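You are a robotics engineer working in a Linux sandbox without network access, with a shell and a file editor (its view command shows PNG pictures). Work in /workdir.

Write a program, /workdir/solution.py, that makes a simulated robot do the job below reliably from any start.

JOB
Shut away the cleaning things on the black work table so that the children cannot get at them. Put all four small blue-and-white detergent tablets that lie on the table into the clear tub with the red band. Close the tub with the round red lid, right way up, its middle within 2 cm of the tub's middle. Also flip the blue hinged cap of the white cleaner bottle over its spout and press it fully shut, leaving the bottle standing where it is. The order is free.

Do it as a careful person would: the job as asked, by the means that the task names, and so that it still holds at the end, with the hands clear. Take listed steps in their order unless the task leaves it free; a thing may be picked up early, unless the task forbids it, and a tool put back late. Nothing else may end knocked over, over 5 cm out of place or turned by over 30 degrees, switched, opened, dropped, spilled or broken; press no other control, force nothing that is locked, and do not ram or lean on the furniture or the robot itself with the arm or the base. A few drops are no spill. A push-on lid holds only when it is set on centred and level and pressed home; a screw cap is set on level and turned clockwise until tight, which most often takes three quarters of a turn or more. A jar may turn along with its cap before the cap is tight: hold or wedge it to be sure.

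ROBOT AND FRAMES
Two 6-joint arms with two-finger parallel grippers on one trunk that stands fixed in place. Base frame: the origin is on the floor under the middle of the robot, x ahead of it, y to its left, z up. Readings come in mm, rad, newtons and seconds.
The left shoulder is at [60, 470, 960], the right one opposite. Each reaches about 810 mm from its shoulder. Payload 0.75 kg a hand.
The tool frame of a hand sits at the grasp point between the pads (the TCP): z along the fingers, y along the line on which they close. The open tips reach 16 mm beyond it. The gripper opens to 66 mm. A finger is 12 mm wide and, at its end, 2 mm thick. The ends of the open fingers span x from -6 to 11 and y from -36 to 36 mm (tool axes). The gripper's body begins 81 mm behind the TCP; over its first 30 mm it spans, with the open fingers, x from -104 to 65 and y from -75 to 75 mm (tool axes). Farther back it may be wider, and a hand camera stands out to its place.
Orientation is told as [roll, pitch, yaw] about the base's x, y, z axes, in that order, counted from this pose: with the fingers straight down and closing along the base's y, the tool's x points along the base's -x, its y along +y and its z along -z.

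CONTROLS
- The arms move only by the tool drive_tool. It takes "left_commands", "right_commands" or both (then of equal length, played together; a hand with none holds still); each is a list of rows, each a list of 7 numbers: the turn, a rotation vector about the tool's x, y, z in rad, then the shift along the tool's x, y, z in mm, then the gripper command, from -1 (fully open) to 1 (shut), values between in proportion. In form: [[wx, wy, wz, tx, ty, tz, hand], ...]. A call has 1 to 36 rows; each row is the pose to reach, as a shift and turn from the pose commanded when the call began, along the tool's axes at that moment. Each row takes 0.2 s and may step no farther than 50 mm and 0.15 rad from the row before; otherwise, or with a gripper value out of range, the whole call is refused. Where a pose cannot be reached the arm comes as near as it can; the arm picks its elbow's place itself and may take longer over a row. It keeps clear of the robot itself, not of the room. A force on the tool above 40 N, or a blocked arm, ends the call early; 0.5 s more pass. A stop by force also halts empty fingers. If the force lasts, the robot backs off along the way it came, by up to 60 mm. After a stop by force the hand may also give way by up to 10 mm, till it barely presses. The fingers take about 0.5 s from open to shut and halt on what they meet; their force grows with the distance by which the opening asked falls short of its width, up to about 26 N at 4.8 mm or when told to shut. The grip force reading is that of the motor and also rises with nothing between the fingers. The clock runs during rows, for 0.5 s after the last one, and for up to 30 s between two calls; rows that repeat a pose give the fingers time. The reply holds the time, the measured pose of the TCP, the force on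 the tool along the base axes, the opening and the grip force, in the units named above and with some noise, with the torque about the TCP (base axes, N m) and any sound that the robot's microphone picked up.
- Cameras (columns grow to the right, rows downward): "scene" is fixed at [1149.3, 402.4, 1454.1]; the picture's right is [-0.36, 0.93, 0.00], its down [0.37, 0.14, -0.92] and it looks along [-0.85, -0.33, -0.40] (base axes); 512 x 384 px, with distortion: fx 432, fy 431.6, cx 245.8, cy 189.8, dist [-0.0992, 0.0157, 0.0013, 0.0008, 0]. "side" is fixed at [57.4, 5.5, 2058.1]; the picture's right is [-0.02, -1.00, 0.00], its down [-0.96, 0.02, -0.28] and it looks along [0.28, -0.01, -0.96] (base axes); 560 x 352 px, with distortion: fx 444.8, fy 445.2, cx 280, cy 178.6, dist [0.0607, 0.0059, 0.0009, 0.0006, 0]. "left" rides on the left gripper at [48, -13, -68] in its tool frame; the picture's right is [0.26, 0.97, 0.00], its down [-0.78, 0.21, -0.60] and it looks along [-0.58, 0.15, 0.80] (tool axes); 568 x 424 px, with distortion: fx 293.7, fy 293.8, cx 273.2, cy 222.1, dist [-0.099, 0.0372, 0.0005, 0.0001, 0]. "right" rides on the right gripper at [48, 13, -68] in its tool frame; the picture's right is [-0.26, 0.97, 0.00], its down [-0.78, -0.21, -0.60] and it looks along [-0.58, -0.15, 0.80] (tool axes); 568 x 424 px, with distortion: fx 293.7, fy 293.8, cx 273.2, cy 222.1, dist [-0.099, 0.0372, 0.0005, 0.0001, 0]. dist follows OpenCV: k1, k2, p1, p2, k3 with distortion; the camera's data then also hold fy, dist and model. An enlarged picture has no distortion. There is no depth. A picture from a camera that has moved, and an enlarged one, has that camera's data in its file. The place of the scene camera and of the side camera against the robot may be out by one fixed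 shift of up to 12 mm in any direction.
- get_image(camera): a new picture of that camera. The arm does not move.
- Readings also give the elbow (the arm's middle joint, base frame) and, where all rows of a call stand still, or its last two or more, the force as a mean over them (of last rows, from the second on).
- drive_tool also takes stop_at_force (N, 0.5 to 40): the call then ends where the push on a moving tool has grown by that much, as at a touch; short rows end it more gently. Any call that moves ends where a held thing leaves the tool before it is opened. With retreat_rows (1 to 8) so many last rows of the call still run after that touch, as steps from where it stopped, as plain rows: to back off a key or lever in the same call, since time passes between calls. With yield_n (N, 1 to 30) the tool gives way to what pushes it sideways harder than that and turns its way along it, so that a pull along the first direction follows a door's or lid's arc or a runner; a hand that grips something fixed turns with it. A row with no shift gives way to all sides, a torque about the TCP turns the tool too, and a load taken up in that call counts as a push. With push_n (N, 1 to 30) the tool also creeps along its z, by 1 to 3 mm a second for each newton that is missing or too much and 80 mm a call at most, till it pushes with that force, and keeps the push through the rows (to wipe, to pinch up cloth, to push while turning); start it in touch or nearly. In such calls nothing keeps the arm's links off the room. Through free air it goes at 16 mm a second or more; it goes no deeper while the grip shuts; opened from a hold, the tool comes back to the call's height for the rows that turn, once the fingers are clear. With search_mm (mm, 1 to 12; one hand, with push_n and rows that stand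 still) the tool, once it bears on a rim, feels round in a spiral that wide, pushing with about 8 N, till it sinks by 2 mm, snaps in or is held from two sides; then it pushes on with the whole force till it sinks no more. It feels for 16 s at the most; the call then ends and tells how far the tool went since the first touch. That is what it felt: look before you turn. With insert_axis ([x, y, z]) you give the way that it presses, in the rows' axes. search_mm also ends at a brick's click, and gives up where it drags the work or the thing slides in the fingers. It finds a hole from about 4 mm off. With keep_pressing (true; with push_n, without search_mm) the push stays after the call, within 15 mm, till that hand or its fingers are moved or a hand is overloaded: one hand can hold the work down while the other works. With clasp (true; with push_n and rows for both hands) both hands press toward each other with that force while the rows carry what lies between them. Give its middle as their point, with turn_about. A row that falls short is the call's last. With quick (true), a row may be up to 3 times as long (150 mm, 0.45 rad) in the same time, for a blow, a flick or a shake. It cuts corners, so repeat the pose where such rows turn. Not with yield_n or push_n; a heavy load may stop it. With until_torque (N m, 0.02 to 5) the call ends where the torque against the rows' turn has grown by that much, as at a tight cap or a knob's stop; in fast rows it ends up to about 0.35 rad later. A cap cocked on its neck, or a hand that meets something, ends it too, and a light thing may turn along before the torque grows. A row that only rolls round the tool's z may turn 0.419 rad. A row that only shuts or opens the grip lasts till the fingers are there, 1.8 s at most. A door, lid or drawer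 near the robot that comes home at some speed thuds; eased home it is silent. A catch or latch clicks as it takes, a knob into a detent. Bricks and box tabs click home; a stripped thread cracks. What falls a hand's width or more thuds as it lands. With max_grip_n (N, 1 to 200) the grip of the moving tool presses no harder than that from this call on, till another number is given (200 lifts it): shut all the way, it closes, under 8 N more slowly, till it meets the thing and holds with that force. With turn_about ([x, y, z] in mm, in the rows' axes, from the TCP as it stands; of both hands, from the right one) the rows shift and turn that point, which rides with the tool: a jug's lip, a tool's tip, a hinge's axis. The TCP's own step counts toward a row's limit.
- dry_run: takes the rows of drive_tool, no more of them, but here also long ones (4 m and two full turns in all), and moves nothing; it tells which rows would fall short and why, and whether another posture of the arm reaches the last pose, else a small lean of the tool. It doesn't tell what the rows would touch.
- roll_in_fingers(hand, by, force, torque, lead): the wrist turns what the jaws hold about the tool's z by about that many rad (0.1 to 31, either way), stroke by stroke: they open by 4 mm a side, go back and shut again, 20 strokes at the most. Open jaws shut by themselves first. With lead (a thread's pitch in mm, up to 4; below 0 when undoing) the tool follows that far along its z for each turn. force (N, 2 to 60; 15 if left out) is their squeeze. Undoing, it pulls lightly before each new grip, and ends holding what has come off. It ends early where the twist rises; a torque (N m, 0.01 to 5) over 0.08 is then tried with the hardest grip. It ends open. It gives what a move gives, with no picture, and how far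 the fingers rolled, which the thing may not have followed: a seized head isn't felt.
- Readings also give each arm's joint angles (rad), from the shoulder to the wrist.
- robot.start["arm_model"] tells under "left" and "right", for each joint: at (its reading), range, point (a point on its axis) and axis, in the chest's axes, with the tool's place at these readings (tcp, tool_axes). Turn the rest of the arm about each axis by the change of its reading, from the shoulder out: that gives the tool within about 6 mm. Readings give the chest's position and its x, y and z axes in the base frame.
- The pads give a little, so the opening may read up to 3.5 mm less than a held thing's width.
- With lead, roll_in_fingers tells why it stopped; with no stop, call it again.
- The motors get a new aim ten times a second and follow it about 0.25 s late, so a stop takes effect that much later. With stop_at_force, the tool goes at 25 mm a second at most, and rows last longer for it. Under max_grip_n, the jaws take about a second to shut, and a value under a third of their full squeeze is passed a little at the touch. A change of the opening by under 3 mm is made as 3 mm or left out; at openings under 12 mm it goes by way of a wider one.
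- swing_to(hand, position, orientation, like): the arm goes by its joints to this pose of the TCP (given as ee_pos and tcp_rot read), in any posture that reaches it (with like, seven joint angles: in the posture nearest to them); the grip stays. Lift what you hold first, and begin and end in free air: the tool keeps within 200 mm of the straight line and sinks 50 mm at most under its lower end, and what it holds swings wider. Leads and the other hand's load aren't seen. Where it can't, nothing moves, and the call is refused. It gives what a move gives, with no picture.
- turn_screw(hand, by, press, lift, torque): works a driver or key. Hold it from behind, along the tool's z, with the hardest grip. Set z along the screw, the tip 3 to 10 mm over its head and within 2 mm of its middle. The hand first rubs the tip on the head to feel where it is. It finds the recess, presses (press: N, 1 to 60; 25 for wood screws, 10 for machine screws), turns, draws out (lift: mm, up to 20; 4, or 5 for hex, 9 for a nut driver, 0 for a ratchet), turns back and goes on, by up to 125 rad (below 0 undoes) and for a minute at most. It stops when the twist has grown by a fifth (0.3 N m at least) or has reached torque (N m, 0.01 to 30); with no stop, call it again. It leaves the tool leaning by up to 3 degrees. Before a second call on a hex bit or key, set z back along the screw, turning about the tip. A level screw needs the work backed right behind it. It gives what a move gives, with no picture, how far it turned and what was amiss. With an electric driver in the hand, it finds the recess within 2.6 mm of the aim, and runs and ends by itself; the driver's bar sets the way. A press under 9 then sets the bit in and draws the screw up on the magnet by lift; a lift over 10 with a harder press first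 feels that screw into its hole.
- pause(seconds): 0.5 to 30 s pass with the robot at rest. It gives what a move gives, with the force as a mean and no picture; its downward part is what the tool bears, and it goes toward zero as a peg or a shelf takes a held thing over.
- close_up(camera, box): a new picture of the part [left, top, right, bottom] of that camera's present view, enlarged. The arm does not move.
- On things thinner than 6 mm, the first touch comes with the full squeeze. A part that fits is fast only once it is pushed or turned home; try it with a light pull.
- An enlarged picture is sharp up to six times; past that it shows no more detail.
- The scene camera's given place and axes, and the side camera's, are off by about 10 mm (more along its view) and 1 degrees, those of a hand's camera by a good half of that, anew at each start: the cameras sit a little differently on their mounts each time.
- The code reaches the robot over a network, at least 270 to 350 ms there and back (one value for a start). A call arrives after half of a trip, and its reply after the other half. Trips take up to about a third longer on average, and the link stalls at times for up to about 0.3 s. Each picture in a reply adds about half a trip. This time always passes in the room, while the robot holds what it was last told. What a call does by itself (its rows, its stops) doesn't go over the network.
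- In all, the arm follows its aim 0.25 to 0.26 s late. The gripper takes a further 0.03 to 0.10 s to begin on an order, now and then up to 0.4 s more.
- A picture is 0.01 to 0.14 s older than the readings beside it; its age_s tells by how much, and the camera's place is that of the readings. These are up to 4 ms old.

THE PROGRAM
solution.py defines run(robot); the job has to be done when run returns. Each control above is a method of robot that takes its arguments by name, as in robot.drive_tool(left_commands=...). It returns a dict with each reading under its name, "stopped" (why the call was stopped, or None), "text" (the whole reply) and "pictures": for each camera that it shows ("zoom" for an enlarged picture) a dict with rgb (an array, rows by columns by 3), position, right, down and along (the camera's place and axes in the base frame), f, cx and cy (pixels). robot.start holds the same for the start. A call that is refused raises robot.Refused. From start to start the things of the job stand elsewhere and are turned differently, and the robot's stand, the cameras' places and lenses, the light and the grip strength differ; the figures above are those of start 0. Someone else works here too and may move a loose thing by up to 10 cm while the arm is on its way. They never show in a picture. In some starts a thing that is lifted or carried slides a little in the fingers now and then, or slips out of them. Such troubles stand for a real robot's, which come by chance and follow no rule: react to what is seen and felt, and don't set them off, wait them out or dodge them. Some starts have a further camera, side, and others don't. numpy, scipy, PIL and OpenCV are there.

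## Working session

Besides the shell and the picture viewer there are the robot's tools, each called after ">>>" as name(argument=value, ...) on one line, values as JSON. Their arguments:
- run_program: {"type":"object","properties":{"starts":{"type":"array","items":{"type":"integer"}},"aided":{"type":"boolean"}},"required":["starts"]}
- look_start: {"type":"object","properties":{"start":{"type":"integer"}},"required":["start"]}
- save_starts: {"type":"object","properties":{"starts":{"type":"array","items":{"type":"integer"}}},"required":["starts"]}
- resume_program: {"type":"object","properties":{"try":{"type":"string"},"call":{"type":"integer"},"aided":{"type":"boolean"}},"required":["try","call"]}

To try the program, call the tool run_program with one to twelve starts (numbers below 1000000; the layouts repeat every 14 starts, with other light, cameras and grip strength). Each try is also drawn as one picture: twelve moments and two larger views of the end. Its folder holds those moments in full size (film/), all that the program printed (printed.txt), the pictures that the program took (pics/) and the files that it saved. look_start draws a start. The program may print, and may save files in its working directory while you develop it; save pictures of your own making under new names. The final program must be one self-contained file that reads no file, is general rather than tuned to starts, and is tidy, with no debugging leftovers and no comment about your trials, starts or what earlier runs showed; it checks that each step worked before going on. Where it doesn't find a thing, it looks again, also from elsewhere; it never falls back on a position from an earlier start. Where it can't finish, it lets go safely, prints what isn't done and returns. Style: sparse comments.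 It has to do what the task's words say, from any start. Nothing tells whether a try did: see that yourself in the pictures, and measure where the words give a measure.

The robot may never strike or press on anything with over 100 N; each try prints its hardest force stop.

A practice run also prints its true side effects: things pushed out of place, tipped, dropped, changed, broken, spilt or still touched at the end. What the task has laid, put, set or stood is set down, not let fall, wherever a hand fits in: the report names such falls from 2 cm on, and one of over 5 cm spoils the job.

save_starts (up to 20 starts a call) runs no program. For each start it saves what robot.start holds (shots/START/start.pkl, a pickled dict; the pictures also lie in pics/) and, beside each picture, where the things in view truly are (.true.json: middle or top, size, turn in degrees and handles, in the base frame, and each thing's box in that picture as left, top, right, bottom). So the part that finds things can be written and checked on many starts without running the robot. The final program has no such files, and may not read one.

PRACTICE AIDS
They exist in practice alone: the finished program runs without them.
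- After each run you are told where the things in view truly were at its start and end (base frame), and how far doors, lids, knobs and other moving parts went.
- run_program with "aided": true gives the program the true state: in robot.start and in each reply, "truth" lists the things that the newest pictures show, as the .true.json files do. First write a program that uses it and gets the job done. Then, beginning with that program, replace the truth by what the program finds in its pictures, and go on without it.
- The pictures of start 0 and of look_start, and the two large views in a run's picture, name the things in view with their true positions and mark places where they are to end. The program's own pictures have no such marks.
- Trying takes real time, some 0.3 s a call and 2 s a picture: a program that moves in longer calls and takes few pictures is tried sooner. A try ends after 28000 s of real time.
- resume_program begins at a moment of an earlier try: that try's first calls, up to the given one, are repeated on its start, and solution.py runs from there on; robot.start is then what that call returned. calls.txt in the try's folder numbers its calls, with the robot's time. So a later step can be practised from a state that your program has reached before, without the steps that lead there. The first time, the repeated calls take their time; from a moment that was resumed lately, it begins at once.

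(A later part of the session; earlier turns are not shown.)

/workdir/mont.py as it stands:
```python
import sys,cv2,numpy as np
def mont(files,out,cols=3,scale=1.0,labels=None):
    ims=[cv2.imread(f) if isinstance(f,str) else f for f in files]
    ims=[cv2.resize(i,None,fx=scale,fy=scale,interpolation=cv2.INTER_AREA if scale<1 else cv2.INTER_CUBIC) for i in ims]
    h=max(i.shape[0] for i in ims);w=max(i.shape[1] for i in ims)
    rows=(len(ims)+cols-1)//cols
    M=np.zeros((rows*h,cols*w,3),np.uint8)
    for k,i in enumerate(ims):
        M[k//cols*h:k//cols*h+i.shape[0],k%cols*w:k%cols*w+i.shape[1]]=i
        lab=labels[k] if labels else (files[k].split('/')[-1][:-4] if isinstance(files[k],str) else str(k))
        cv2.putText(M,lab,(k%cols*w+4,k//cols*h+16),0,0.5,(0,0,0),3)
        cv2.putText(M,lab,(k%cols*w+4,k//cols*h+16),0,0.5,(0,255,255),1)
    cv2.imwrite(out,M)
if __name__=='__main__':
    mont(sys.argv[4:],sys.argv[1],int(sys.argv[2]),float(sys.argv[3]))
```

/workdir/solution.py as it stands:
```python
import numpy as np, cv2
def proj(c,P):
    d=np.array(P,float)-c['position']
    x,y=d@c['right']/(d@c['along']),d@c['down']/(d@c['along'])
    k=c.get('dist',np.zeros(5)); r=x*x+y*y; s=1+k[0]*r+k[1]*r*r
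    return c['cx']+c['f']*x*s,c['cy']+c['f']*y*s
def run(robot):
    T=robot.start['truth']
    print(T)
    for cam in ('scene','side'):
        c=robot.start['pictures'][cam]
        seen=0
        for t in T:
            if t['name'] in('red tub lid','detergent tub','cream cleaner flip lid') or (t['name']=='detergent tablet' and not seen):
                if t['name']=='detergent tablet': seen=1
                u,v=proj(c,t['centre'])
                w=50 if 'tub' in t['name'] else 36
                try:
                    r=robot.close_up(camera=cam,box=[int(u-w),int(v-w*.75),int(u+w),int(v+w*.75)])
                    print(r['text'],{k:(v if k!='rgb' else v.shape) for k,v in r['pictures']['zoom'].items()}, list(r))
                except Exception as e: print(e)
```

>>> run_program(starts=[6,7], aided=true)

```text
start 6: the program ran to its end; ended at 4 s after 8 calls; force stops 0; side effects: none; picture: runs/002_start6/film.png
truly, at the start (base frame, mm): detergent tablet middle [345.0, 175.0, 936.0], turned -29.0 degrees; detergent tub middle [520.0, 140.0, 966.0], turned -90.0 degrees; detergent tablet middle [415.0, 172.0, 936.0], turned -77.0 degrees; detergent tablet middle [542.0, 251.0, 936.0], turned -111.0 degrees; detergent tablet middle [376.0, -145.0, 936.0], turned -2.0 degrees; red tub lid middle [372.0, 424.0, 937.0], turned 18.0 degrees; cream cleaner flip lid middle [530.0, -20.0, 1142.0], turned to 150.0 degrees (shut 0.0, open 150.0); sour cherry middle [593.0, 451.0, 942.0], turned -90.0 degrees; sour cherry middle [593.0, 428.0, 942.0], turned -90.0 degrees; saucer middle [605.0, 440.0, 937.0], turned -90.0 degrees; sour cherry middle [616.0, 451.0, 942.0], turned -90.0 degrees; sour cherry middle [616.0, 428.0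, 942.0], turned -90.0 degrees; brass pestle middle [575.0, 685.0, 998.0], turned -90.0 degrees; side plate middle [620.0, -405.0, 937.0], turned -90.0 degrees; brass mortar middle [640.0, 590.0, 964.0], turned -90.0 degrees; cherry stoner plunger middle [730.0, 430.0, 1071.0], slid to -0.0 (shut 0.0, open 22.0)
truly, at the end (base frame, mm): detergent tablet middle [345.0, 175.0, 936.0], turned -29.0 degrees; detergent tub middle [520.0, 140.0, 966.0], turned -90.0 degrees; detergent tablet middle [415.0, 172.0, 936.0], turned -77.0 degrees; detergent tablet middle [542.0, 251.0, 936.0], turned -111.0 degrees; detergent tablet middle [376.0, -145.0, 936.0], turned -2.0 degrees; red tub lid middle [372.0, 424.0, 937.0], turned 18.0 degrees; cream cleaner flip lid middle [530.0, -20.0, 1142.0], turned to 150.0 degrees (shut 0.0, open 150.0); sour cherry middle [593.0, 451.0, 942.0], turned -90.0 degrees; sour cherry middle [593.0, 428.0, 942.0], turned -90.0 degrees; saucer middle [605.0, 440.0, 937.0], turned -90.0 degrees; sour cherry middle [616.0, 451.0, 942.0], turned -90.0 degrees; sour cherry middle [616.0, 428.0, 942.0], turned -90.0 degrees; brass pestle middle [575.0, 685.0, 998.0], turned -90.0 degrees; side plate middle [620.0, -405.0, 937.0], turned -90.0 degrees; brass mortar middle [640.0, 590.0, 964.0], turned -90.0 degrees; cherry stoner plunger middle [730.0, 430.0, 1071.0], slid to -0.0 (shut 0.0, open 22.0)
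truly, parts that move: cream cleaner flip lid turns from 0 (shut) to 150 (open) degrees: 150 at the start, 150 to 150 on the way, 150 at the end; cherry stoner plunger slides from 0 (shut) to 22 (open) mm: -0 at the start, -0 to -0 on the way, -0 at the end
x': 606.9, 'cy': -97.1, 'age_s': 0.038, 'rgb': (384, 512, 3)} ['stopped', 'text', '5.05 times; it has an f, cx and cy of its own', 'truth', 'pictures']
5.03 times; it has an f, cx and cy of its own {'position': array([ 744.2, 1272.3, 1365.2]), 'right': array([-0.9412,  0.3379,  0.    ]), 'down': array([ 0.0729,  0.2029, -0.9765]), 'along': array([-0.33  , -0.919 , -0.2156]), 'f': 2422.6, 'cx': 102.5, 'cy': -339.1, 'age_s': 0.036, 'rgb': (384, 512, 3)} ['stopped', 'text', '5.03 times; it has an f, cx and cy of its own', 'truth', 'pictures']
7.02 times; it has an f, cx and cy of its own {'position': array([ 744.2, 1272.3, 1365.2]), 'right': array([-0.9412,  0.3379,  0.    ]), 'down': array([ 0.0729,  0.2029, -0.9765]), 'along': array([-0.33  , -0.919 , -0.2156]), 'f': 3381.5, 'cx': 869.4, 'cy': 353.7, 'age_s': 0.034, 'rgb': (384, 512, 3)} ['stopped', 'text', '7.02 times; it has an f, cx and cy of its own', 'truth', 'pictures']
6.50 times; it has an f, cx and cy of its own {'position': array([ 714.8,   -6.7, 2060.3]), 'right': array([0.0038, 1.    , 0.    ]), 'down': array([ 0.9332, -0.0036, -0.3594]), 'along': array([-0.3594,  0.0014, -0.9332]), 'f': 3040.6, 'cx': -180.2, 'cy': 29.7, 'age_s': 0.042, 'rgb': (350, 560, 3)} ['stopped', 'text', '6.50 times; it has an f, cx and cy of its own', 'truth', 'pictures']
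4.69 times; it has an f, cx and cy of its own {'position': array([ 714.8,   -6.7, 2060.3]), 'right': array([0.0038, 1.    , 0.    ]), 'down': array([ 0.9332, -0.0036, -0.3594]), 'along': array([-0.3594,  0.0014, -0.9332]), 'f': 2194.3, 'cx': -9.5, 'cy': -244.4, 'age_s': 0.049, 'rgb': (350, 560, 3)} ['stopped', 'text', '4.69 times; it has an f, cx and cy of its own', 'truth', 'pictures']
4.70 times; it has an f, cx and cy of its own {'position': array([ 714.8,   -6.7, 2060.3]), 'right': array([0.0038, 1.    , 0.    ]), 'down': array([ 0.9332, -0.0036, -0.3594]), 'along': array([-0.3594,  0.0014, -0.9332]), 'f': 2199.1, 'cx': -519.8, 'cy': 21.5, 'age_s': 0.034, 'rgb': (350, 560, 3)} ['stopped', 'text', '4.70 times; it has an f, cx and cy of its own', 'truth', 'pictures']
6.53 times; it has an f, cx and cy of its own {'position': array([ 714.8,   -6.7, 2060.3]), 'right': array([0.0038, 1.    , 0.    ]), 'down': array([ 0.9332, -0.0036, -0.3594]), 'along': array([-0.3594,  0.0014, -0.9332]), 'f': 3054.3, 'cx': 332.2, 'cy': -341.7, 'age_s': 0.028, 'rgb': (350, 560, 3)} ['stopped', 'text', '6.53 times; it has an f, cx and cy of its own', 'truth', 'pictures']

start 7: the program ran to its end; ended at 4 s after 8 calls; force stops 0; side effects: none; picture: runs/002_start7/film.png
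truly, at the start (base frame, mm): detergent tablet middle [399.0, 51.0, 936.0], turned 152.0 degrees; detergent tub middle [524.0, 172.0, 966.0], turned 23.0 degrees; detergent tablet middle [400.0, 110.0, 936.0], turned 145.0 degrees; detergent tablet middle [548.0, 363.0, 936.0], turned -124.0 degrees; detergent tablet middle [453.0, -63.0, 936.0], turned 96.0 degrees; red tub lid middle [386.0, 420.0, 937.0], turned 131.0 degrees; cream cleaner flip lid middle [530.0, 30.0, 1142.0], turned to 150.0 degrees (shut 0.0, open 150.0); sour cherry middle [593.0, 478.0, 942.0], turned -90.0 degrees; sour cherry middle [593.0, 501.0, 942.0], turned -90.0 degrees; saucer middle [605.0, 490.0, 937.0], turned -90.0 degrees; sour cherry middle [616.0, 478.0, 942.0], turned -90.0 degrees; sour cherry middle [616.0, 501.0, 942.0], turned -90.0 degrees; side plate middle [620.0, -355.0, 937.0], turned -90.0 degrees; brass pestle middle [575.0, 735.0, 998.0], turned -90.0 degrees; brass mortar middle [640.0, 640.0, 964.0], turned -90.0 degrees; cherry stoner plunger middle [730.0, 480.0, 1071.0], slid to -0.0 (shut 0.0, open 22.0)
truly, at the end (base frame, mm): detergent tablet middle [399.0, 51.0, 936.0], turned 152.0 degrees; detergent tub middle [524.0, 172.0, 966.0], turned 23.0 degrees; detergent tablet middle [400.0, 110.0, 936.0], turned 145.0 degrees; detergent tablet middle [548.0, 363.0, 936.0], turned -124.0 degrees; detergent tablet middle [453.0, -63.0, 936.0], turned 96.0 degrees; red tub lid middle [386.0, 420.0, 937.0], turned 131.0 degrees; cream cleaner flip lid middle [530.0, 30.0, 1142.0], turned to 150.0 degrees (shut 0.0, open 150.0); sour cherry middle [593.0, 478.0, 942.0], turned -90.0 degrees; sour cherry middle [593.0, 501.0, 942.0], turned -90.0 degrees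; saucer middle [605.0, 490.0, 937.0], turned -90.0 degrees; sour cherry middle [616.0, 478.0, 942.0], turned -90.0 degrees; sour cherry middle [616.0, 501.0, 942.0], turned -90.0 degrees; side plate middle [620.0, -355.0, 937.0], turned -90.0 degrees; brass pestle middle [575.0, 735.0, 998.0], turned -90.0 degrees; brass mortar middle [640.0, 640.0, 964.0], turned -90.0 degrees; cherry stoner plunger middle [730.0, 480.0, 1071.0], slid to -0.0 (shut 0.0, open 22.0)
truly, parts that move: cream cleaner flip lid turns from 0 (shut) to 150 (open) degrees: 150 at the start, 150 to 150 on the way, 150 at the end; cherry stoner plunger slides from 0 (shut) to 22 (open) mm: -0 at the start, -0 to -0 on the way, -0 at the end
cx': 505.7, 'cy': -1.0, 'age_s': 0.038, 'rgb': (384, 512, 3)} ['stopped', 'text', '5.07 times; it has an f, cx and cy of its own', 'truth', 'pictures']
4.85 times; it has an f, cx and cy of its own {'position': array([-472.3,  469.3, 1352.4]), 'right': array([-0.4065, -0.9137,  0.    ]), 'down': array([-0.237 ,  0.1054, -0.9658]), 'along': array([ 0.8824, -0.3926, -0.2594]), 'f': 1925.8, 'cx': 926.3, 'cy': -229.2, 'age_s': 0.022, 'rgb': (384, 512, 3)} ['stopped', 'text', '4.85 times; it has an f, cx and cy of its own', 'truth', 'pictures']
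7.08 times; it has an f, cx and cy of its own {'position': array([-472.3,  469.3, 1352.4]), 'right': array([-0.4065, -0.9137,  0.    ]), 'down': array([-0.237 ,  0.1054, -0.9658]), 'along': array([ 0.8824, -0.3926, -0.2594]), 'f': 2807.8, 'cx': 276.1, 'cy': 396.5, 'age_s': 0.026, 'rgb': (384, 512, 3)} ['stopped', 'text', '7.08 times; it has an f, cx and cy of its own', 'truth', 'pictures']
6.49 times; it has an f, cx and cy of its own {'position': array([ 641.7, -119.4, 2096. ]), 'right': array([0.2912, 0.9567, 0.    ]), 'down': array([ 0.9155, -0.2787, -0.2901]), 'along': array([-0.2776,  0.0845, -0.957 ]), 'f': 3036.1, 'cx': 46.7, 'cy': 10.3, 'age_s': 0.047, 'rgb': (350, 560, 3)} ['stopped', 'text', '6.49 times; it has an f, cx and cy of its own', 'truth', 'pictures']
4.68 times; it has an f, cx and cy of its own {'position': array([ 641.7, -119.4, 2096. ]), 'right': array([0.2912, 0.9567, 0.    ]), 'down': array([ 0.9155, -0.2787, -0.2901]), 'along': array([-0.2776,  0.0845, -0.957 ]), 'f': 2189.6, 'cx': -185.4, 'cy': -90.1, 'age_s': 0.027, 'rgb': (350, 560, 3)} ['stopped', 'text', '4.68 times; it has an f, cx and cy of its own', 'truth', 'pictures']
4.69 times; it has an f, cx and cy of its own {'position': array([ 641.7, -119.4, 2096. ]), 'right': array([0.2912, 0.9567, 0.    ]), 'down': array([ 0.9155, -0.2787, -0.2901]), 'along': array([-0.2776,  0.0845, -0.957 ]), 'f': 2194.3, 'cx': -504.5, 'cy': 264.2, 'age_s': 0.024, 'rgb': (350, 560, 3)} ['stopped', 'text', '4.69 times; it has an f, cx and cy of its own', 'truth', 'pictures']
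6.51 times; it has an f, cx and cy of its own {'position': array([ 641.7, -119.4, 2096. ]), 'right': array([0.2912, 0.9567, 0.    ]), 'down': array([ 0.9155, -0.2787, -0.2901]), 'along': array([-0.2776,  0.0845, -0.957 ]), 'f': 3045.2, 'cx': -70.7, 'cy': -242.7, 'age_s': 0.031, 'rgb': (350, 560, 3)} ['stopped', 'text', '6.51 times; it has an f, cx and cy of its own', 'truth', 'pictures']
```

```bash
cd /workdir; ls runs/002_start6 runs/002_start6/pics; python3 mont.py v/a.png 4 0.9 runs/002_start6/pics/*zoom*.png runs/002_start7/pics/*zoom*.png
```

```text
runs/002_start6:
calls.txt
film
film.png
pics
printed.txt
solution.py

runs/002_start6/pics:
000_left.json
000_left.png
000_right.json
000_right.png
000_scene.json
000_scene.png
000_side.json
000_side.png
001_zoom.json
001_zoom.png
002_zoom.json
002_zoom.png
003_zoom.json
003_zoom.png
004_zoom.json
004_zoom.png
005_zoom.json
005_zoom.png
006_zoom.json
006_zoom.png
007_zoom.json
007_zoom.png
008_zoom.json
008_zoom.png
```

View /workdir/v/a.png

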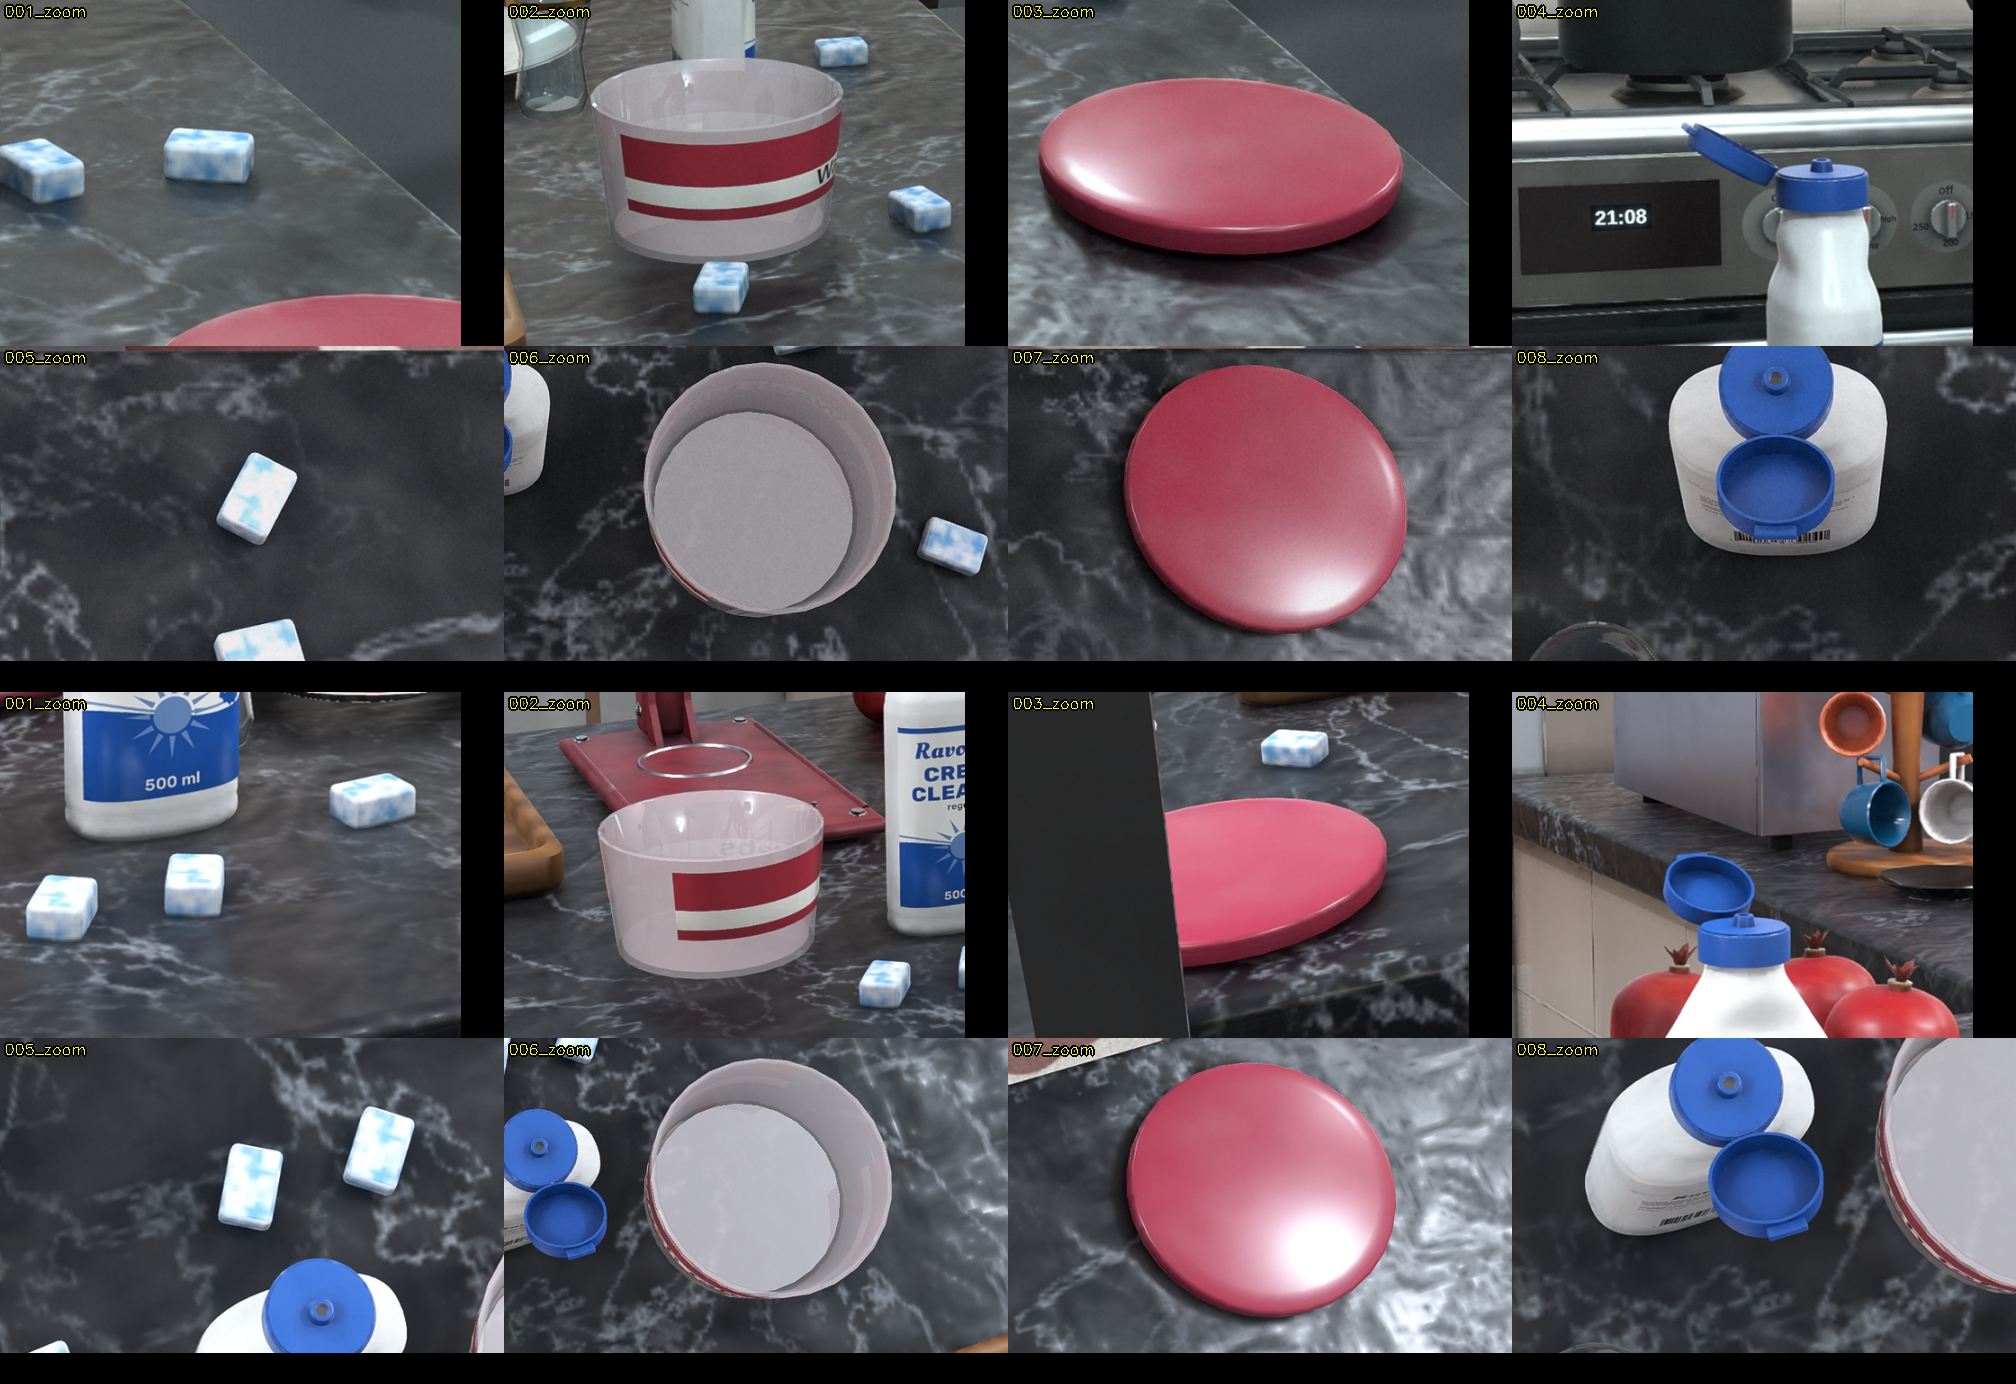

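```bash
cd /workdir; cat > lib0.py <<'E'
import numpy as np, cv2, pickle
from scipy.spatial.transform import Rotation as Rot
R0=np.diag([-1.,1.,-1.])
def rpy2R(r): return Rot.from_euler('xyz',r).as_matrix()@R0
def R2rpy(R): return Rot.from_matrix(R@R0).as_euler('xyz')
def rv(v): return Rot.from_rotvec(v).as_matrix()
def lg(R): return Rot.from_matrix(R).as_rotvec()
def Rz(a): return rv([0,0,a])
def Ry(a): return rv([0,a,0])
def Rx(a): return rv([a,0,0])
D=np.pi/180
def proj(c,P):
    d=np.array(P,float)-c['position']
    x,y=d@c['right']/(d@c['along']),d@c['down']/(d@c['along'])
    k=c.get('dist',np.zeros(5)); r=x*x+y*y; s=1+k[0]*r+k[1]*r*r
    return c['cx']+c['f']*x*s,c['cy']+c['f']*y*s
class Arm:
    def __init__(s,robot,side):
        s.r=robot;s.side=side;s.take(robot.start);s.cp=s.p.copy();s.cR=s.R.copy();s.g=-1
    def take(s,r):
        s.last=r;s.p=np.array(r[s.side+'_ee_pos']);s.R=rpy2R(r[s.side+'_tcp_rot']);s.F=np.array(r[s.side+'_ft_force']);s.q=np.array(r[s.side+'_joint angles'])
    def go(s,p,R=None,g=None,step=30,hold=0,**kw):
        R=s.cR if R is None else R; g=s.g if g is None else g
        d=s.cR.T@(np.array(p,float)-s.cp);w=lg(s.cR.T@R)
        n=int(max(1,np.ceil(np.linalg.norm(d)/step),np.ceil(np.linalg.norm(w)/.12)))
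        rows=[[*map(float,w*k/n),*map(float,d*k/n),g] for k in range(1,n+1)]
        rows+=rows[-1:]*hold
        r=s.r.drive_tool(**{s.side+'_commands':rows},**kw)
        s.cp=np.array(p,float);s.cR=R;s.g=g;s.take(r)
        print(s.side,'cmd',s.cp.round(1),'err',(s.p-s.cp).round(1),(lg(s.R@s.cR.T)/D).round(1),'F',s.F,'open',r[s.side+'_opening'],r['stopped'],list(r['pictures']),'t',r['time'])
        return r
def zoom(robot,cam,P,w):
    c=robot.start['pictures'][cam];u,v=proj(c,P);H,W=c['rgb'].shape[:2]
    h=w*H/W
    u=min(max(u,w),W-w);v=min(max(v,h),H-h)
    return robot.close_up(camera=cam,box=[int(u-w),int(v-h),int(u+w),int(v+h)])
def find(r,name): return [t for t in r['truth'] if t['name']==name]
E
cat lib0.py > solution.py; cat >> solution.py <<'E'
def run(robot):
    L=Arm(robot,'left')
    lid=np.array(find(robot.start,'red tub lid')[0]['centre'])
    zoom(robot,'scene',L.p+[0,0,60],80)
    r=L.go([330,400,1100],Rz(-90*D)@R0)
    print(r['text'])
    zoom(robot,'scene',L.p+[0,0,60],80)
    r=L.go([330,400,1100],R0,g=1,hold=4)
    zoom(robot,'scene',L.p+[0,0,60],80)
    L.go([lid[0]-10,lid[1]+190,1080],Rz(-90*D)@R0,g=-1)
    L.go([lid[0]-10,lid[1]+170,975],Rz(-90*D)@Ry(-35*D)@R0,step=15)
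    robot.get_image(camera='left')
    zoom(robot,'scene',L.p+[0,0,30],80)
    for i in range(4): print(robot.pause(seconds=0.5)['left_ee_pos'])
E
```

```text
(no output)
```

>>> run_program(starts=[5], aided=true)

```text
start 5: the program ran to its end; ended at 23 s after 13 calls; force stops 0; side effects: none; picture: runs/003_start5/film.png
truly, at the start (base frame, mm): detergent tablet middle [243.0, 68.0, 936.0], turned 107.0 degrees; detergent tub middle [502.0, 65.0, 966.0], turned -178.0 degrees; detergent tablet middle [238.0, 127.0, 936.0], turned -47.0 degrees; detergent tablet middle [495.0, 192.0, 936.0], turned -6.0 degrees; detergent tablet middle [333.0, -75.0, 936.0], turned 159.0 degrees; red tub lid middle [330.0, 259.0, 937.0], turned -179.0 degrees; cream cleaner flip lid middle [480.0, -70.0, 1142.0], turned to 150.0 degrees (shut 0.0, open 150.0); brass pestle middle [525.0, 635.0, 998.0], turned -90.0 degrees; sour cherry middle [543.0, 401.0, 942.0], turned -90.0 degrees; sour cherry middle [543.0, 378.0, 942.0], turned -90.0 degrees; saucer middle [555.0, 390.0, 937.0], turned -90.0 degrees; sour cherry middle [566.0, 401.0, 942.0], turned -90.0 degrees; side plate middle [570.0, -455.0, 937.0], turned -90.0 degrees; sour cherry middle [566.0, 378.0, 942.0], turned -90.0 degrees; brass mortar middle [590.0, 540.0, 964.0], turned -90.0 degrees; cherry stoner plunger middle [680.0, 380.0, 1071.0], slid to -0.0 (shut 0.0, open 22.0)
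truly, at the end (base frame, mm): detergent tablet middle [243.0, 68.0, 936.0], turned 107.0 degrees; detergent tub middle [502.0, 65.0, 966.0], turned -178.0 degrees; detergent tablet middle [238.0, 127.0, 936.0], turned -47.0 degrees; detergent tablet middle [495.0, 192.0, 936.0], turned -6.0 degrees; detergent tablet middle [333.0, -75.0, 936.0], turned 159.0 degrees; red tub lid middle [330.0, 259.0, 937.0], turned -179.0 degrees; cream cleaner flip lid middle [480.0, -70.0, 1142.0], turned to 150.0 degrees (shut 0.0, open 150.0); sour cherry middle [543.0, 401.0, 942.0], turned -90.0 degrees; sour cherry middle [543.0, 378.0, 942.0], turned -90.0 degrees; saucer middle [555.0, 390.0, 937.0], turned -90.0 degrees; sour cherry middle [566.0, 401.0, 942.0], turned -90.0 degrees; sour cherry middle [566.0, 378.0, 942.0], turned -90.0 degrees; brass pestle middle [525.0, 635.0, 998.0], turned -90.0 degrees; brass mortar middle [590.0, 540.0, 964.0], turned -90.0 degrees; side plate middle [570.0, -455.0, 937.0], turned -90.0 degrees; cherry stoner plunger middle [680.0, 380.0, 1071.0], slid to -0.0 (shut 0.0, open 22.0)
truly, parts that move: cream cleaner flip lid turns from 0 (shut) to 150 (open) degrees: 150 at the start, 150 to 150 on the way, 150 at the end; cherry stoner plunger slides from 0 (shut) to 22 (open) mm: -0 at the start, -0 to -0 on the way, -0 at the end
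left cmd [ 330.  400. 1100.] err [-0.4  1.6  3.6] [ 0.  -0.5  0.4] F [1.1 0.6 7.4] open 66.0 None [] t 4.0
time: 4.0
left_ee_pos: [329.6, 401.6, 1103.6]
left_tcp_rot: [0.009, 0.0, -1.564]
left_ft_force: [1.1, 0.6, 7.4]
left_ft_torque: [0.13, 0.39, 0.09]
left_opening: 66.0
left_finger_force: 0.1
left_joint angles: [0.25, -0.265, 0.0, 1.709, -0.003, 1.689, -1.314]
left_elbow: [39.9, 474.9, 1264.9]
right_ee_pos: [300.8, -470.2, 1158.3]
right_tcp_rot: [0.0, 0.005, 0.002]
right_ft_force: [1.1, 0.5, 0.1]
right_ft_torque: [-0.09, -0.04, -0.07]
right_opening: 66.0
right_finger_force: 0.0
right_joint angles: [0.0, -0.335, 0.0, 1.583, -0.002, 1.899, -0.003]
right_elbow: [17.2, -470.0, 1263.0]
left joints allow a turn about the tool's z of: [1.745, -4.363]
chest position: [-0.0, 0.1, 960.0]
chest axes: [[1.0, 0.0, 0.0], [0.0, 1.0, 0.0], [0.0, 0.0, 1.0]]
left cmd [ 330.  400. 1100.] err [-0.1  0.2  1.9] [ 0.1 -0.3 -0.3] F [-2.7  0.8  1.5] open 0.0 None [] t 9.1
left cmd [ 320.  449. 1080.] err [ 2.6 -1.2 -2.1] [0.1 0.7 0.2] F [12.1 -2.5  8.4] open 65.8 None [] t 13.3
left cmd [320. 429. 975.] err [0.2 0.1 4.9] [ 0.6 -0.4 -0.5] F [1.4 0.4 7.4] open 65.8 None [] t 15.9
[319.9, 428.8, 978.0]
[319.8, 428.8, 977.8]
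[319.7, 428.8, 977.7]
[319.7, 428.9, 977.5]
```

```bash
cd /workdir; ls runs/003_start5/pics/*.png; cat runs/003_start5/calls.txt | cut -c1-150; python3 mont.py v/a.png 3 1.2 runs/003_start5/pics/*zoom*.png runs/003_start5/pics/0[01][1-9]_left.png
```

```text
runs/003_start5/pics/000_left.png
runs/003_start5/pics/000_right.png
runs/003_start5/pics/000_scene.png
runs/003_start5/pics/000_side.png
runs/003_start5/pics/001_zoom.png
runs/003_start5/pics/003_zoom.png
runs/003_start5/pics/006_zoom.png
runs/003_start5/pics/010_left.png
runs/003_start5/pics/011_zoom.png
1 0.2 s close_up
2 4.0 s drive_tool
3 4.4 s close_up
4 9.1 s drive_tool
5 9.5 s close_up
6 13.3 s drive_tool
7 15.9 s drive_tool
8 16.2 s get_image
9 16.8 s close_up
10 18.5 s pause
11 19.9 s pause
12 21.3 s pause
13 22.6 s pause[ WARN:0@0.030] global loadsave.cpp:275 findDecoder imread_('runs/003_start5/pics/0[01][1-9]_left.png'): can't open/read file: check file path/integrity
Traceback (most recent call last):
  File "/workdir/mont.py", line 15, in <module>
    mont(sys.argv[4:],sys.argv[1],int(sys.argv[2]),float(sys.argv[3]))
    ~~~~^^^^^^^^^^^^^^^^^^^^^^^^^^^^^^^^^^^^^^^^^^^^^^^^^^^^^^^^^^^^^^
  File "/workdir/mont.py", line 4, in mont
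    ims=[cv2.resize(i,None,fx=scale,fy=scale,interpolation=cv2.INTER_AREA if scale<1 else cv2.INTER_CUBIC) for i in ims]
         ~~~~~~~~~~^^^^^^^^^^^^^^^^^^^^^^^^^^^^^^^^^^^^^^^^^^^^^^^^^^^^^^^^^^^^^^^^^^^^^^^^^^^^^^^^^^^^^^^
cv2.error: OpenCV(4.12.0) /io/opencv/modules/imgproc/src/resize.cpp:4208: error: (-215:Assertion failed) !ssize.empty() in function 'resize'
```

View /workdir/v/a.png

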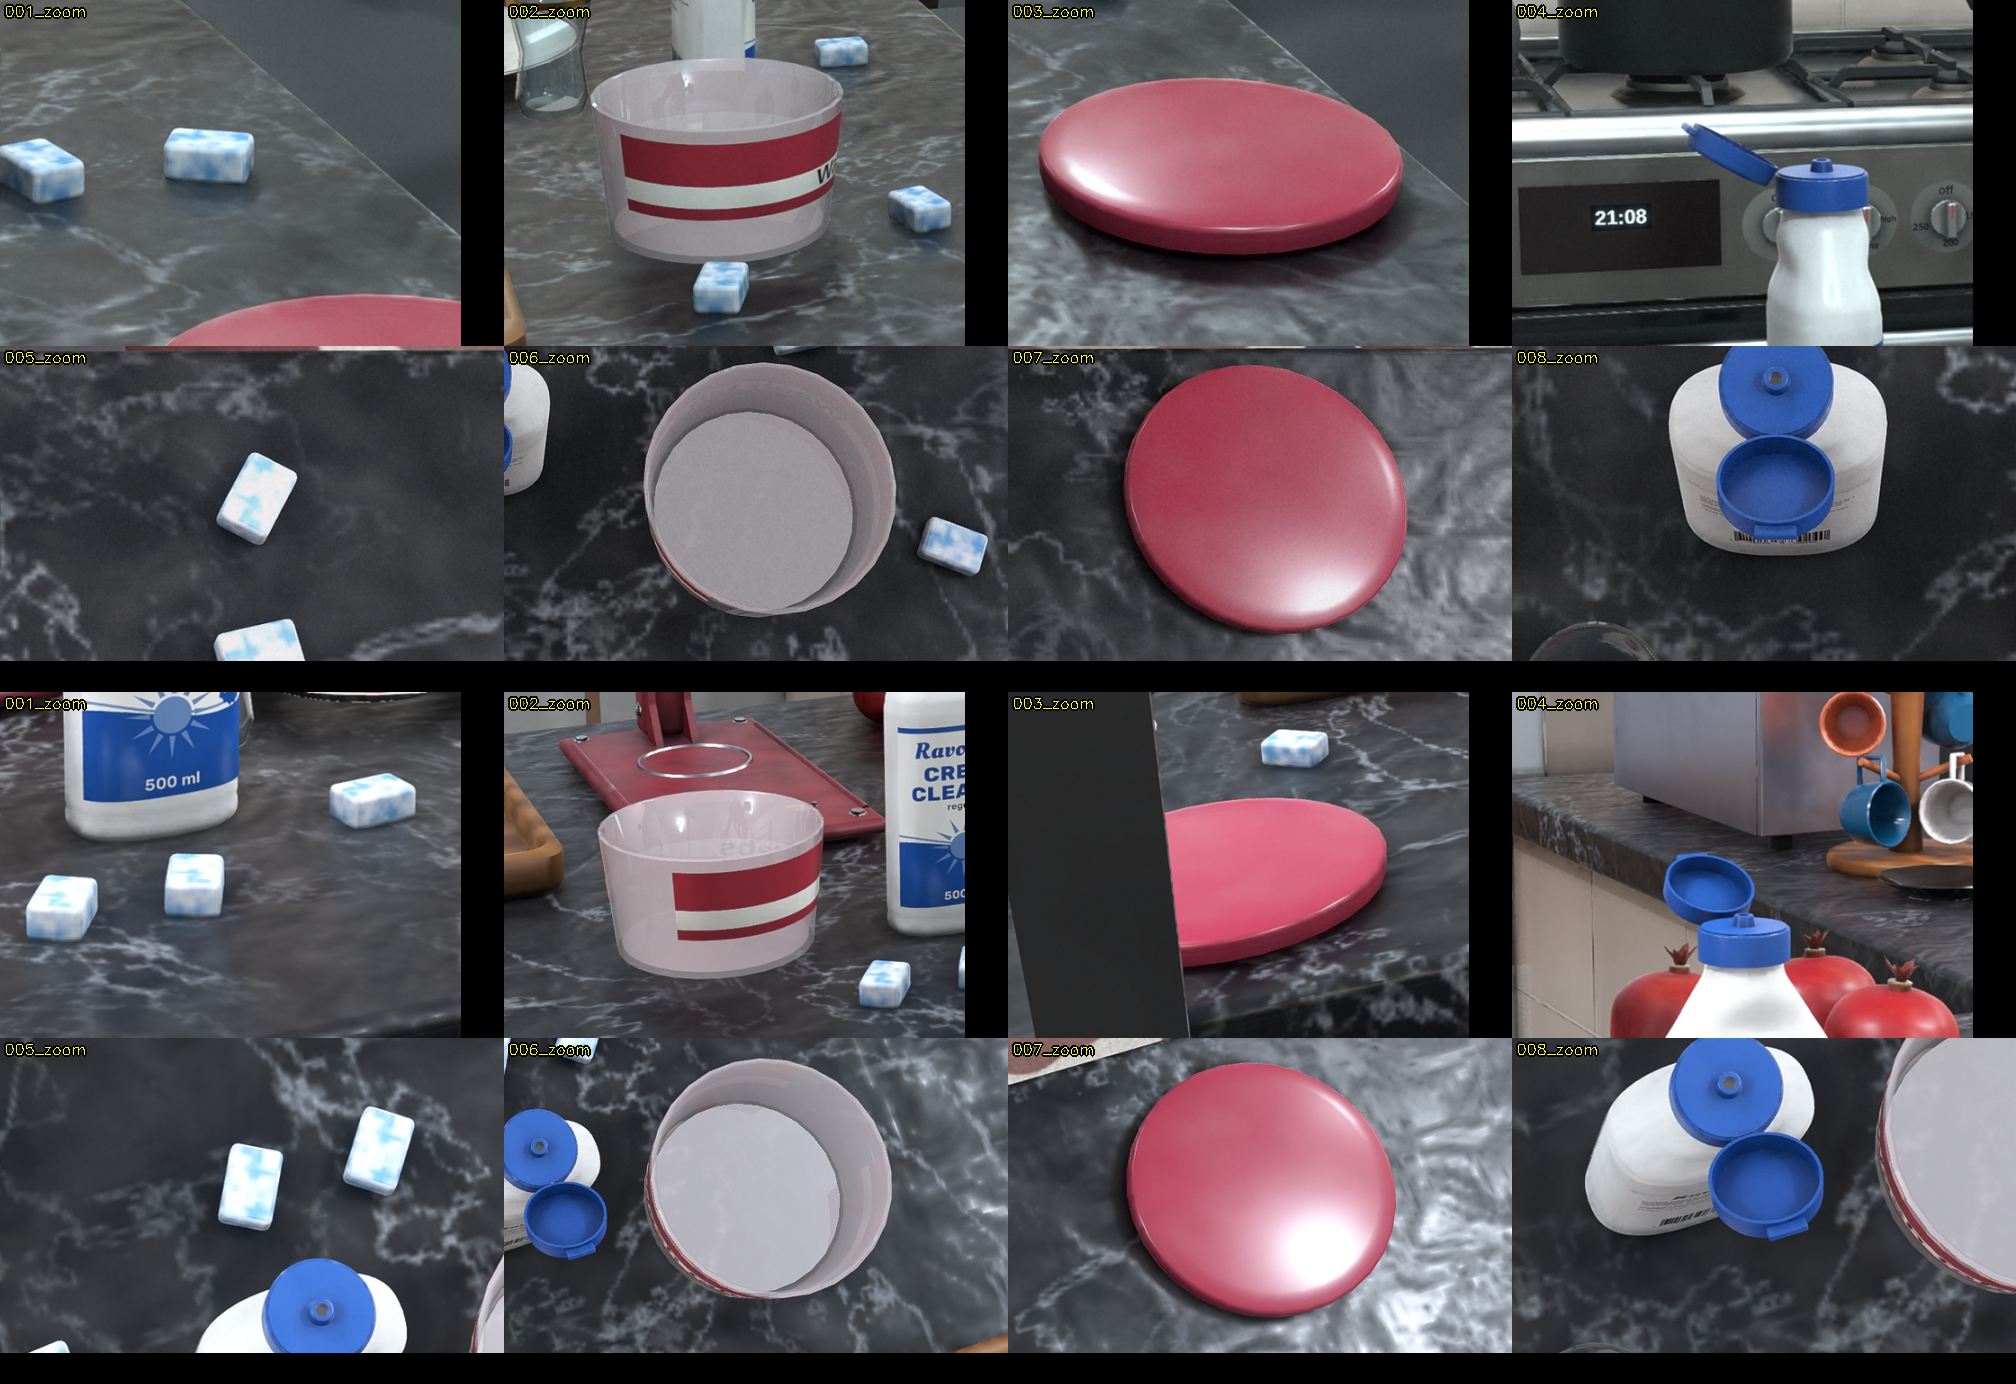

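```bash
cd /workdir; python3 mont.py v/a.png 3 1.1 runs/003_start5/pics/*zoom*.png runs/003_start5/pics/010_left.png
```

```text
(no output)
```

View /workdir/v/a.png

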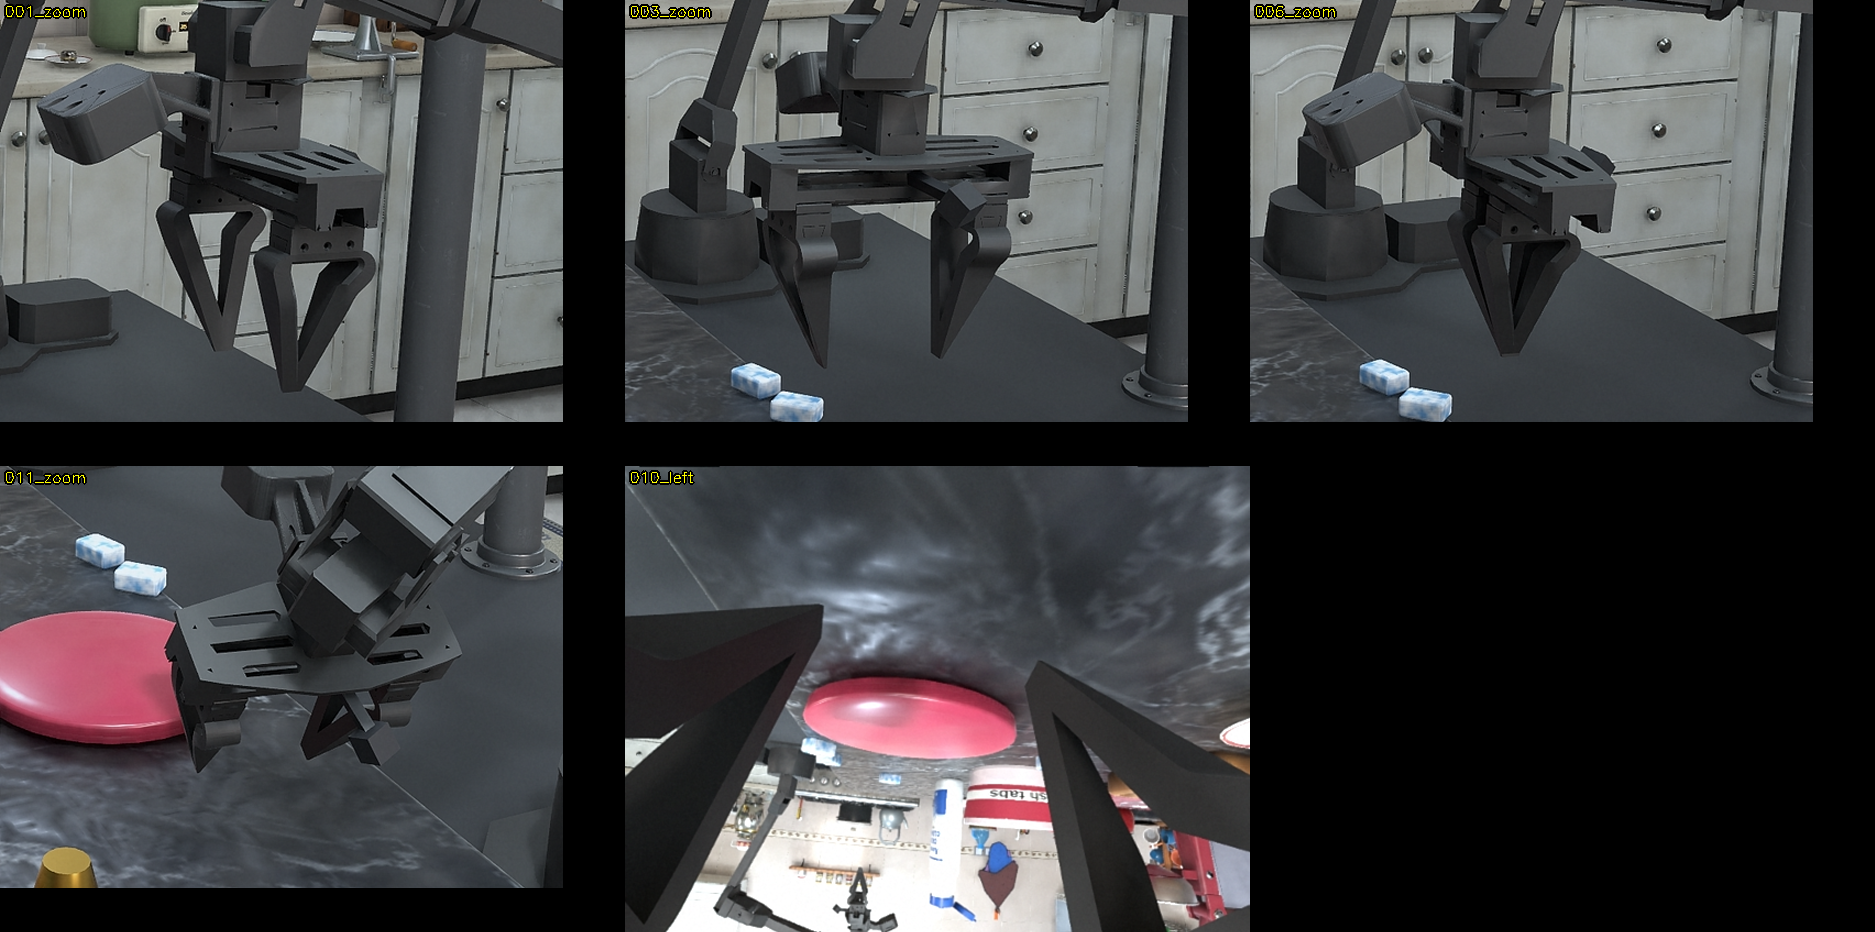

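```bash
cd /workdir; cat lib0.py > solution.py; cat >> solution.py <<'E'
def run(robot):
    L=Arm(robot,'left')
    lid=np.array(find(robot.start,'red tub lid')[0]['centre'])
    L.go([lid[0]-10,lid[1]+190,1080],Rz(-90*D)@R0,g=-1)
    L.go([lid[0]-10,lid[1]+170,1000],Rz(-90*D)@Ry(-62*D)@R0,step=15)
    L.go([lid[0]-10,lid[1]+160,965],Rz(-90*D)@Ry(-62*D)@R0,step=15)
    c=robot.get_image(camera='left')['pictures']['left']
    u,v=proj(c,lid)
    robot.close_up(camera='left',box=[int(u-130),int(v-97),int(u+130),int(v+97)])
    robot.close_up(camera='left',box=[int(u-130),int(v-50),int(u-10),int(v+40)])
    zoom(robot,'scene',L.p+[0,0,30],80)
E
```

```text
(no output)
```

>>> run_program(starts=[5], aided=true)

```text
start 5: the program ran to its end; ended at 10 s after 7 calls; force stops 0; side effects: none; picture: runs/004_start5/film.png
truly, at the start (base frame, mm): detergent tablet middle [243.0, 68.0, 936.0], turned 107.0 degrees; detergent tub middle [502.0, 65.0, 966.0], turned -178.0 degrees; detergent tablet middle [238.0, 127.0, 936.0], turned -47.0 degrees; detergent tablet middle [495.0, 192.0, 936.0], turned -6.0 degrees; detergent tablet middle [333.0, -75.0, 936.0], turned 159.0 degrees; red tub lid middle [330.0, 259.0, 937.0], turned -179.0 degrees; cream cleaner flip lid middle [480.0, -70.0, 1142.0], turned to 150.0 degrees (shut 0.0, open 150.0); brass pestle middle [525.0, 635.0, 998.0], turned -90.0 degrees; sour cherry middle [543.0, 401.0, 942.0], turned -90.0 degrees; sour cherry middle [543.0, 378.0, 942.0], turned -90.0 degrees; saucer middle [555.0, 390.0, 937.0], turned -90.0 degrees; sour cherry middle [566.0, 401.0, 942.0], turned -90.0 degrees; side plate middle [570.0, -455.0, 937.0], turned -90.0 degrees; sour cherry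 middle [566.0, 378.0, 942.0], turned -90.0 degrees; brass mortar middle [590.0, 540.0, 964.0], turned -90.0 degrees; cherry stoner plunger middle [680.0, 380.0, 1071.0], slid to -0.0 (shut 0.0, open 22.0)
truly, at the end (base frame, mm): detergent tablet middle [243.0, 68.0, 936.0], turned 107.0 degrees; detergent tub middle [502.0, 65.0, 966.0], turned -178.0 degrees; detergent tablet middle [238.0, 127.0, 936.0], turned -47.0 degrees; detergent tablet middle [495.0, 192.0, 936.0], turned -6.0 degrees; detergent tablet middle [333.0, -75.0, 936.0], turned 159.0 degrees; red tub lid middle [330.0, 259.0, 937.0], turned -179.0 degrees; cream cleaner flip lid middle [480.0, -70.0, 1142.0], turned to 150.0 degrees (shut 0.0, open 150.0); sour cherry middle [543.0, 401.0, 942.0], turned -90.0 degrees; sour cherry middle [543.0, 378.0, 942.0], turned -90.0 degrees; saucer middle [555.0, 390.0, 937.0], turned -90.0 degrees; sour cherry middle [566.0, 401.0, 942.0], turned -90.0 degrees; sour cherry middle [566.0, 378.0, 942.0], turned -90.0 degrees; brass mortar middle [590.0, 540.0, 964.0], turned -90.0 degrees; brass pestle middle [525.0, 635.0, 998.0], turned -90.0 degrees; side plate middle [570.0, -455.0, 937.0], turned -90.0 degrees; cherry stoner plunger middle [680.0, 380.0, 1071.0], slid to -0.0 (shut 0.0, open 22.0)
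truly, parts that move: cream cleaner flip lid turns from 0 (shut) to 150 (open) degrees: 150 at the start, 150 to 150 on the way, 150 at the end; cherry stoner plunger slides from 0 (shut) to 22 (open) mm: -0 at the start, -0 to -0 on the way, -0 at the end
left cmd [ 320.  449. 1080.] err [-0.3  1.3  3.9] [ 0.  -0.4  0.4] F [0.8 1.  7.2] open 66.0 None [] t 3.5
left cmd [ 320.  429. 1000.] err [1.2 1.  2.7] [ 1.  -0.8  0. ] F [ 2.6 -0.6  5.2] open 66.0 None [] t 6.4
left cmd [320. 419. 965.] err [1.  1.5 4.3] [ 0.4 -0.4 -0.1] F [1.5 4.5 6.3] open 66.0 None [] t 7.9
```

```bash
cd /workdir; python3 mont.py v/a.png 2 1.3 runs/004_start5/pics/*zoom*.png $(ls runs/004_start5/pics/*_left.png | tail -1)
```

```text
(no output)
```

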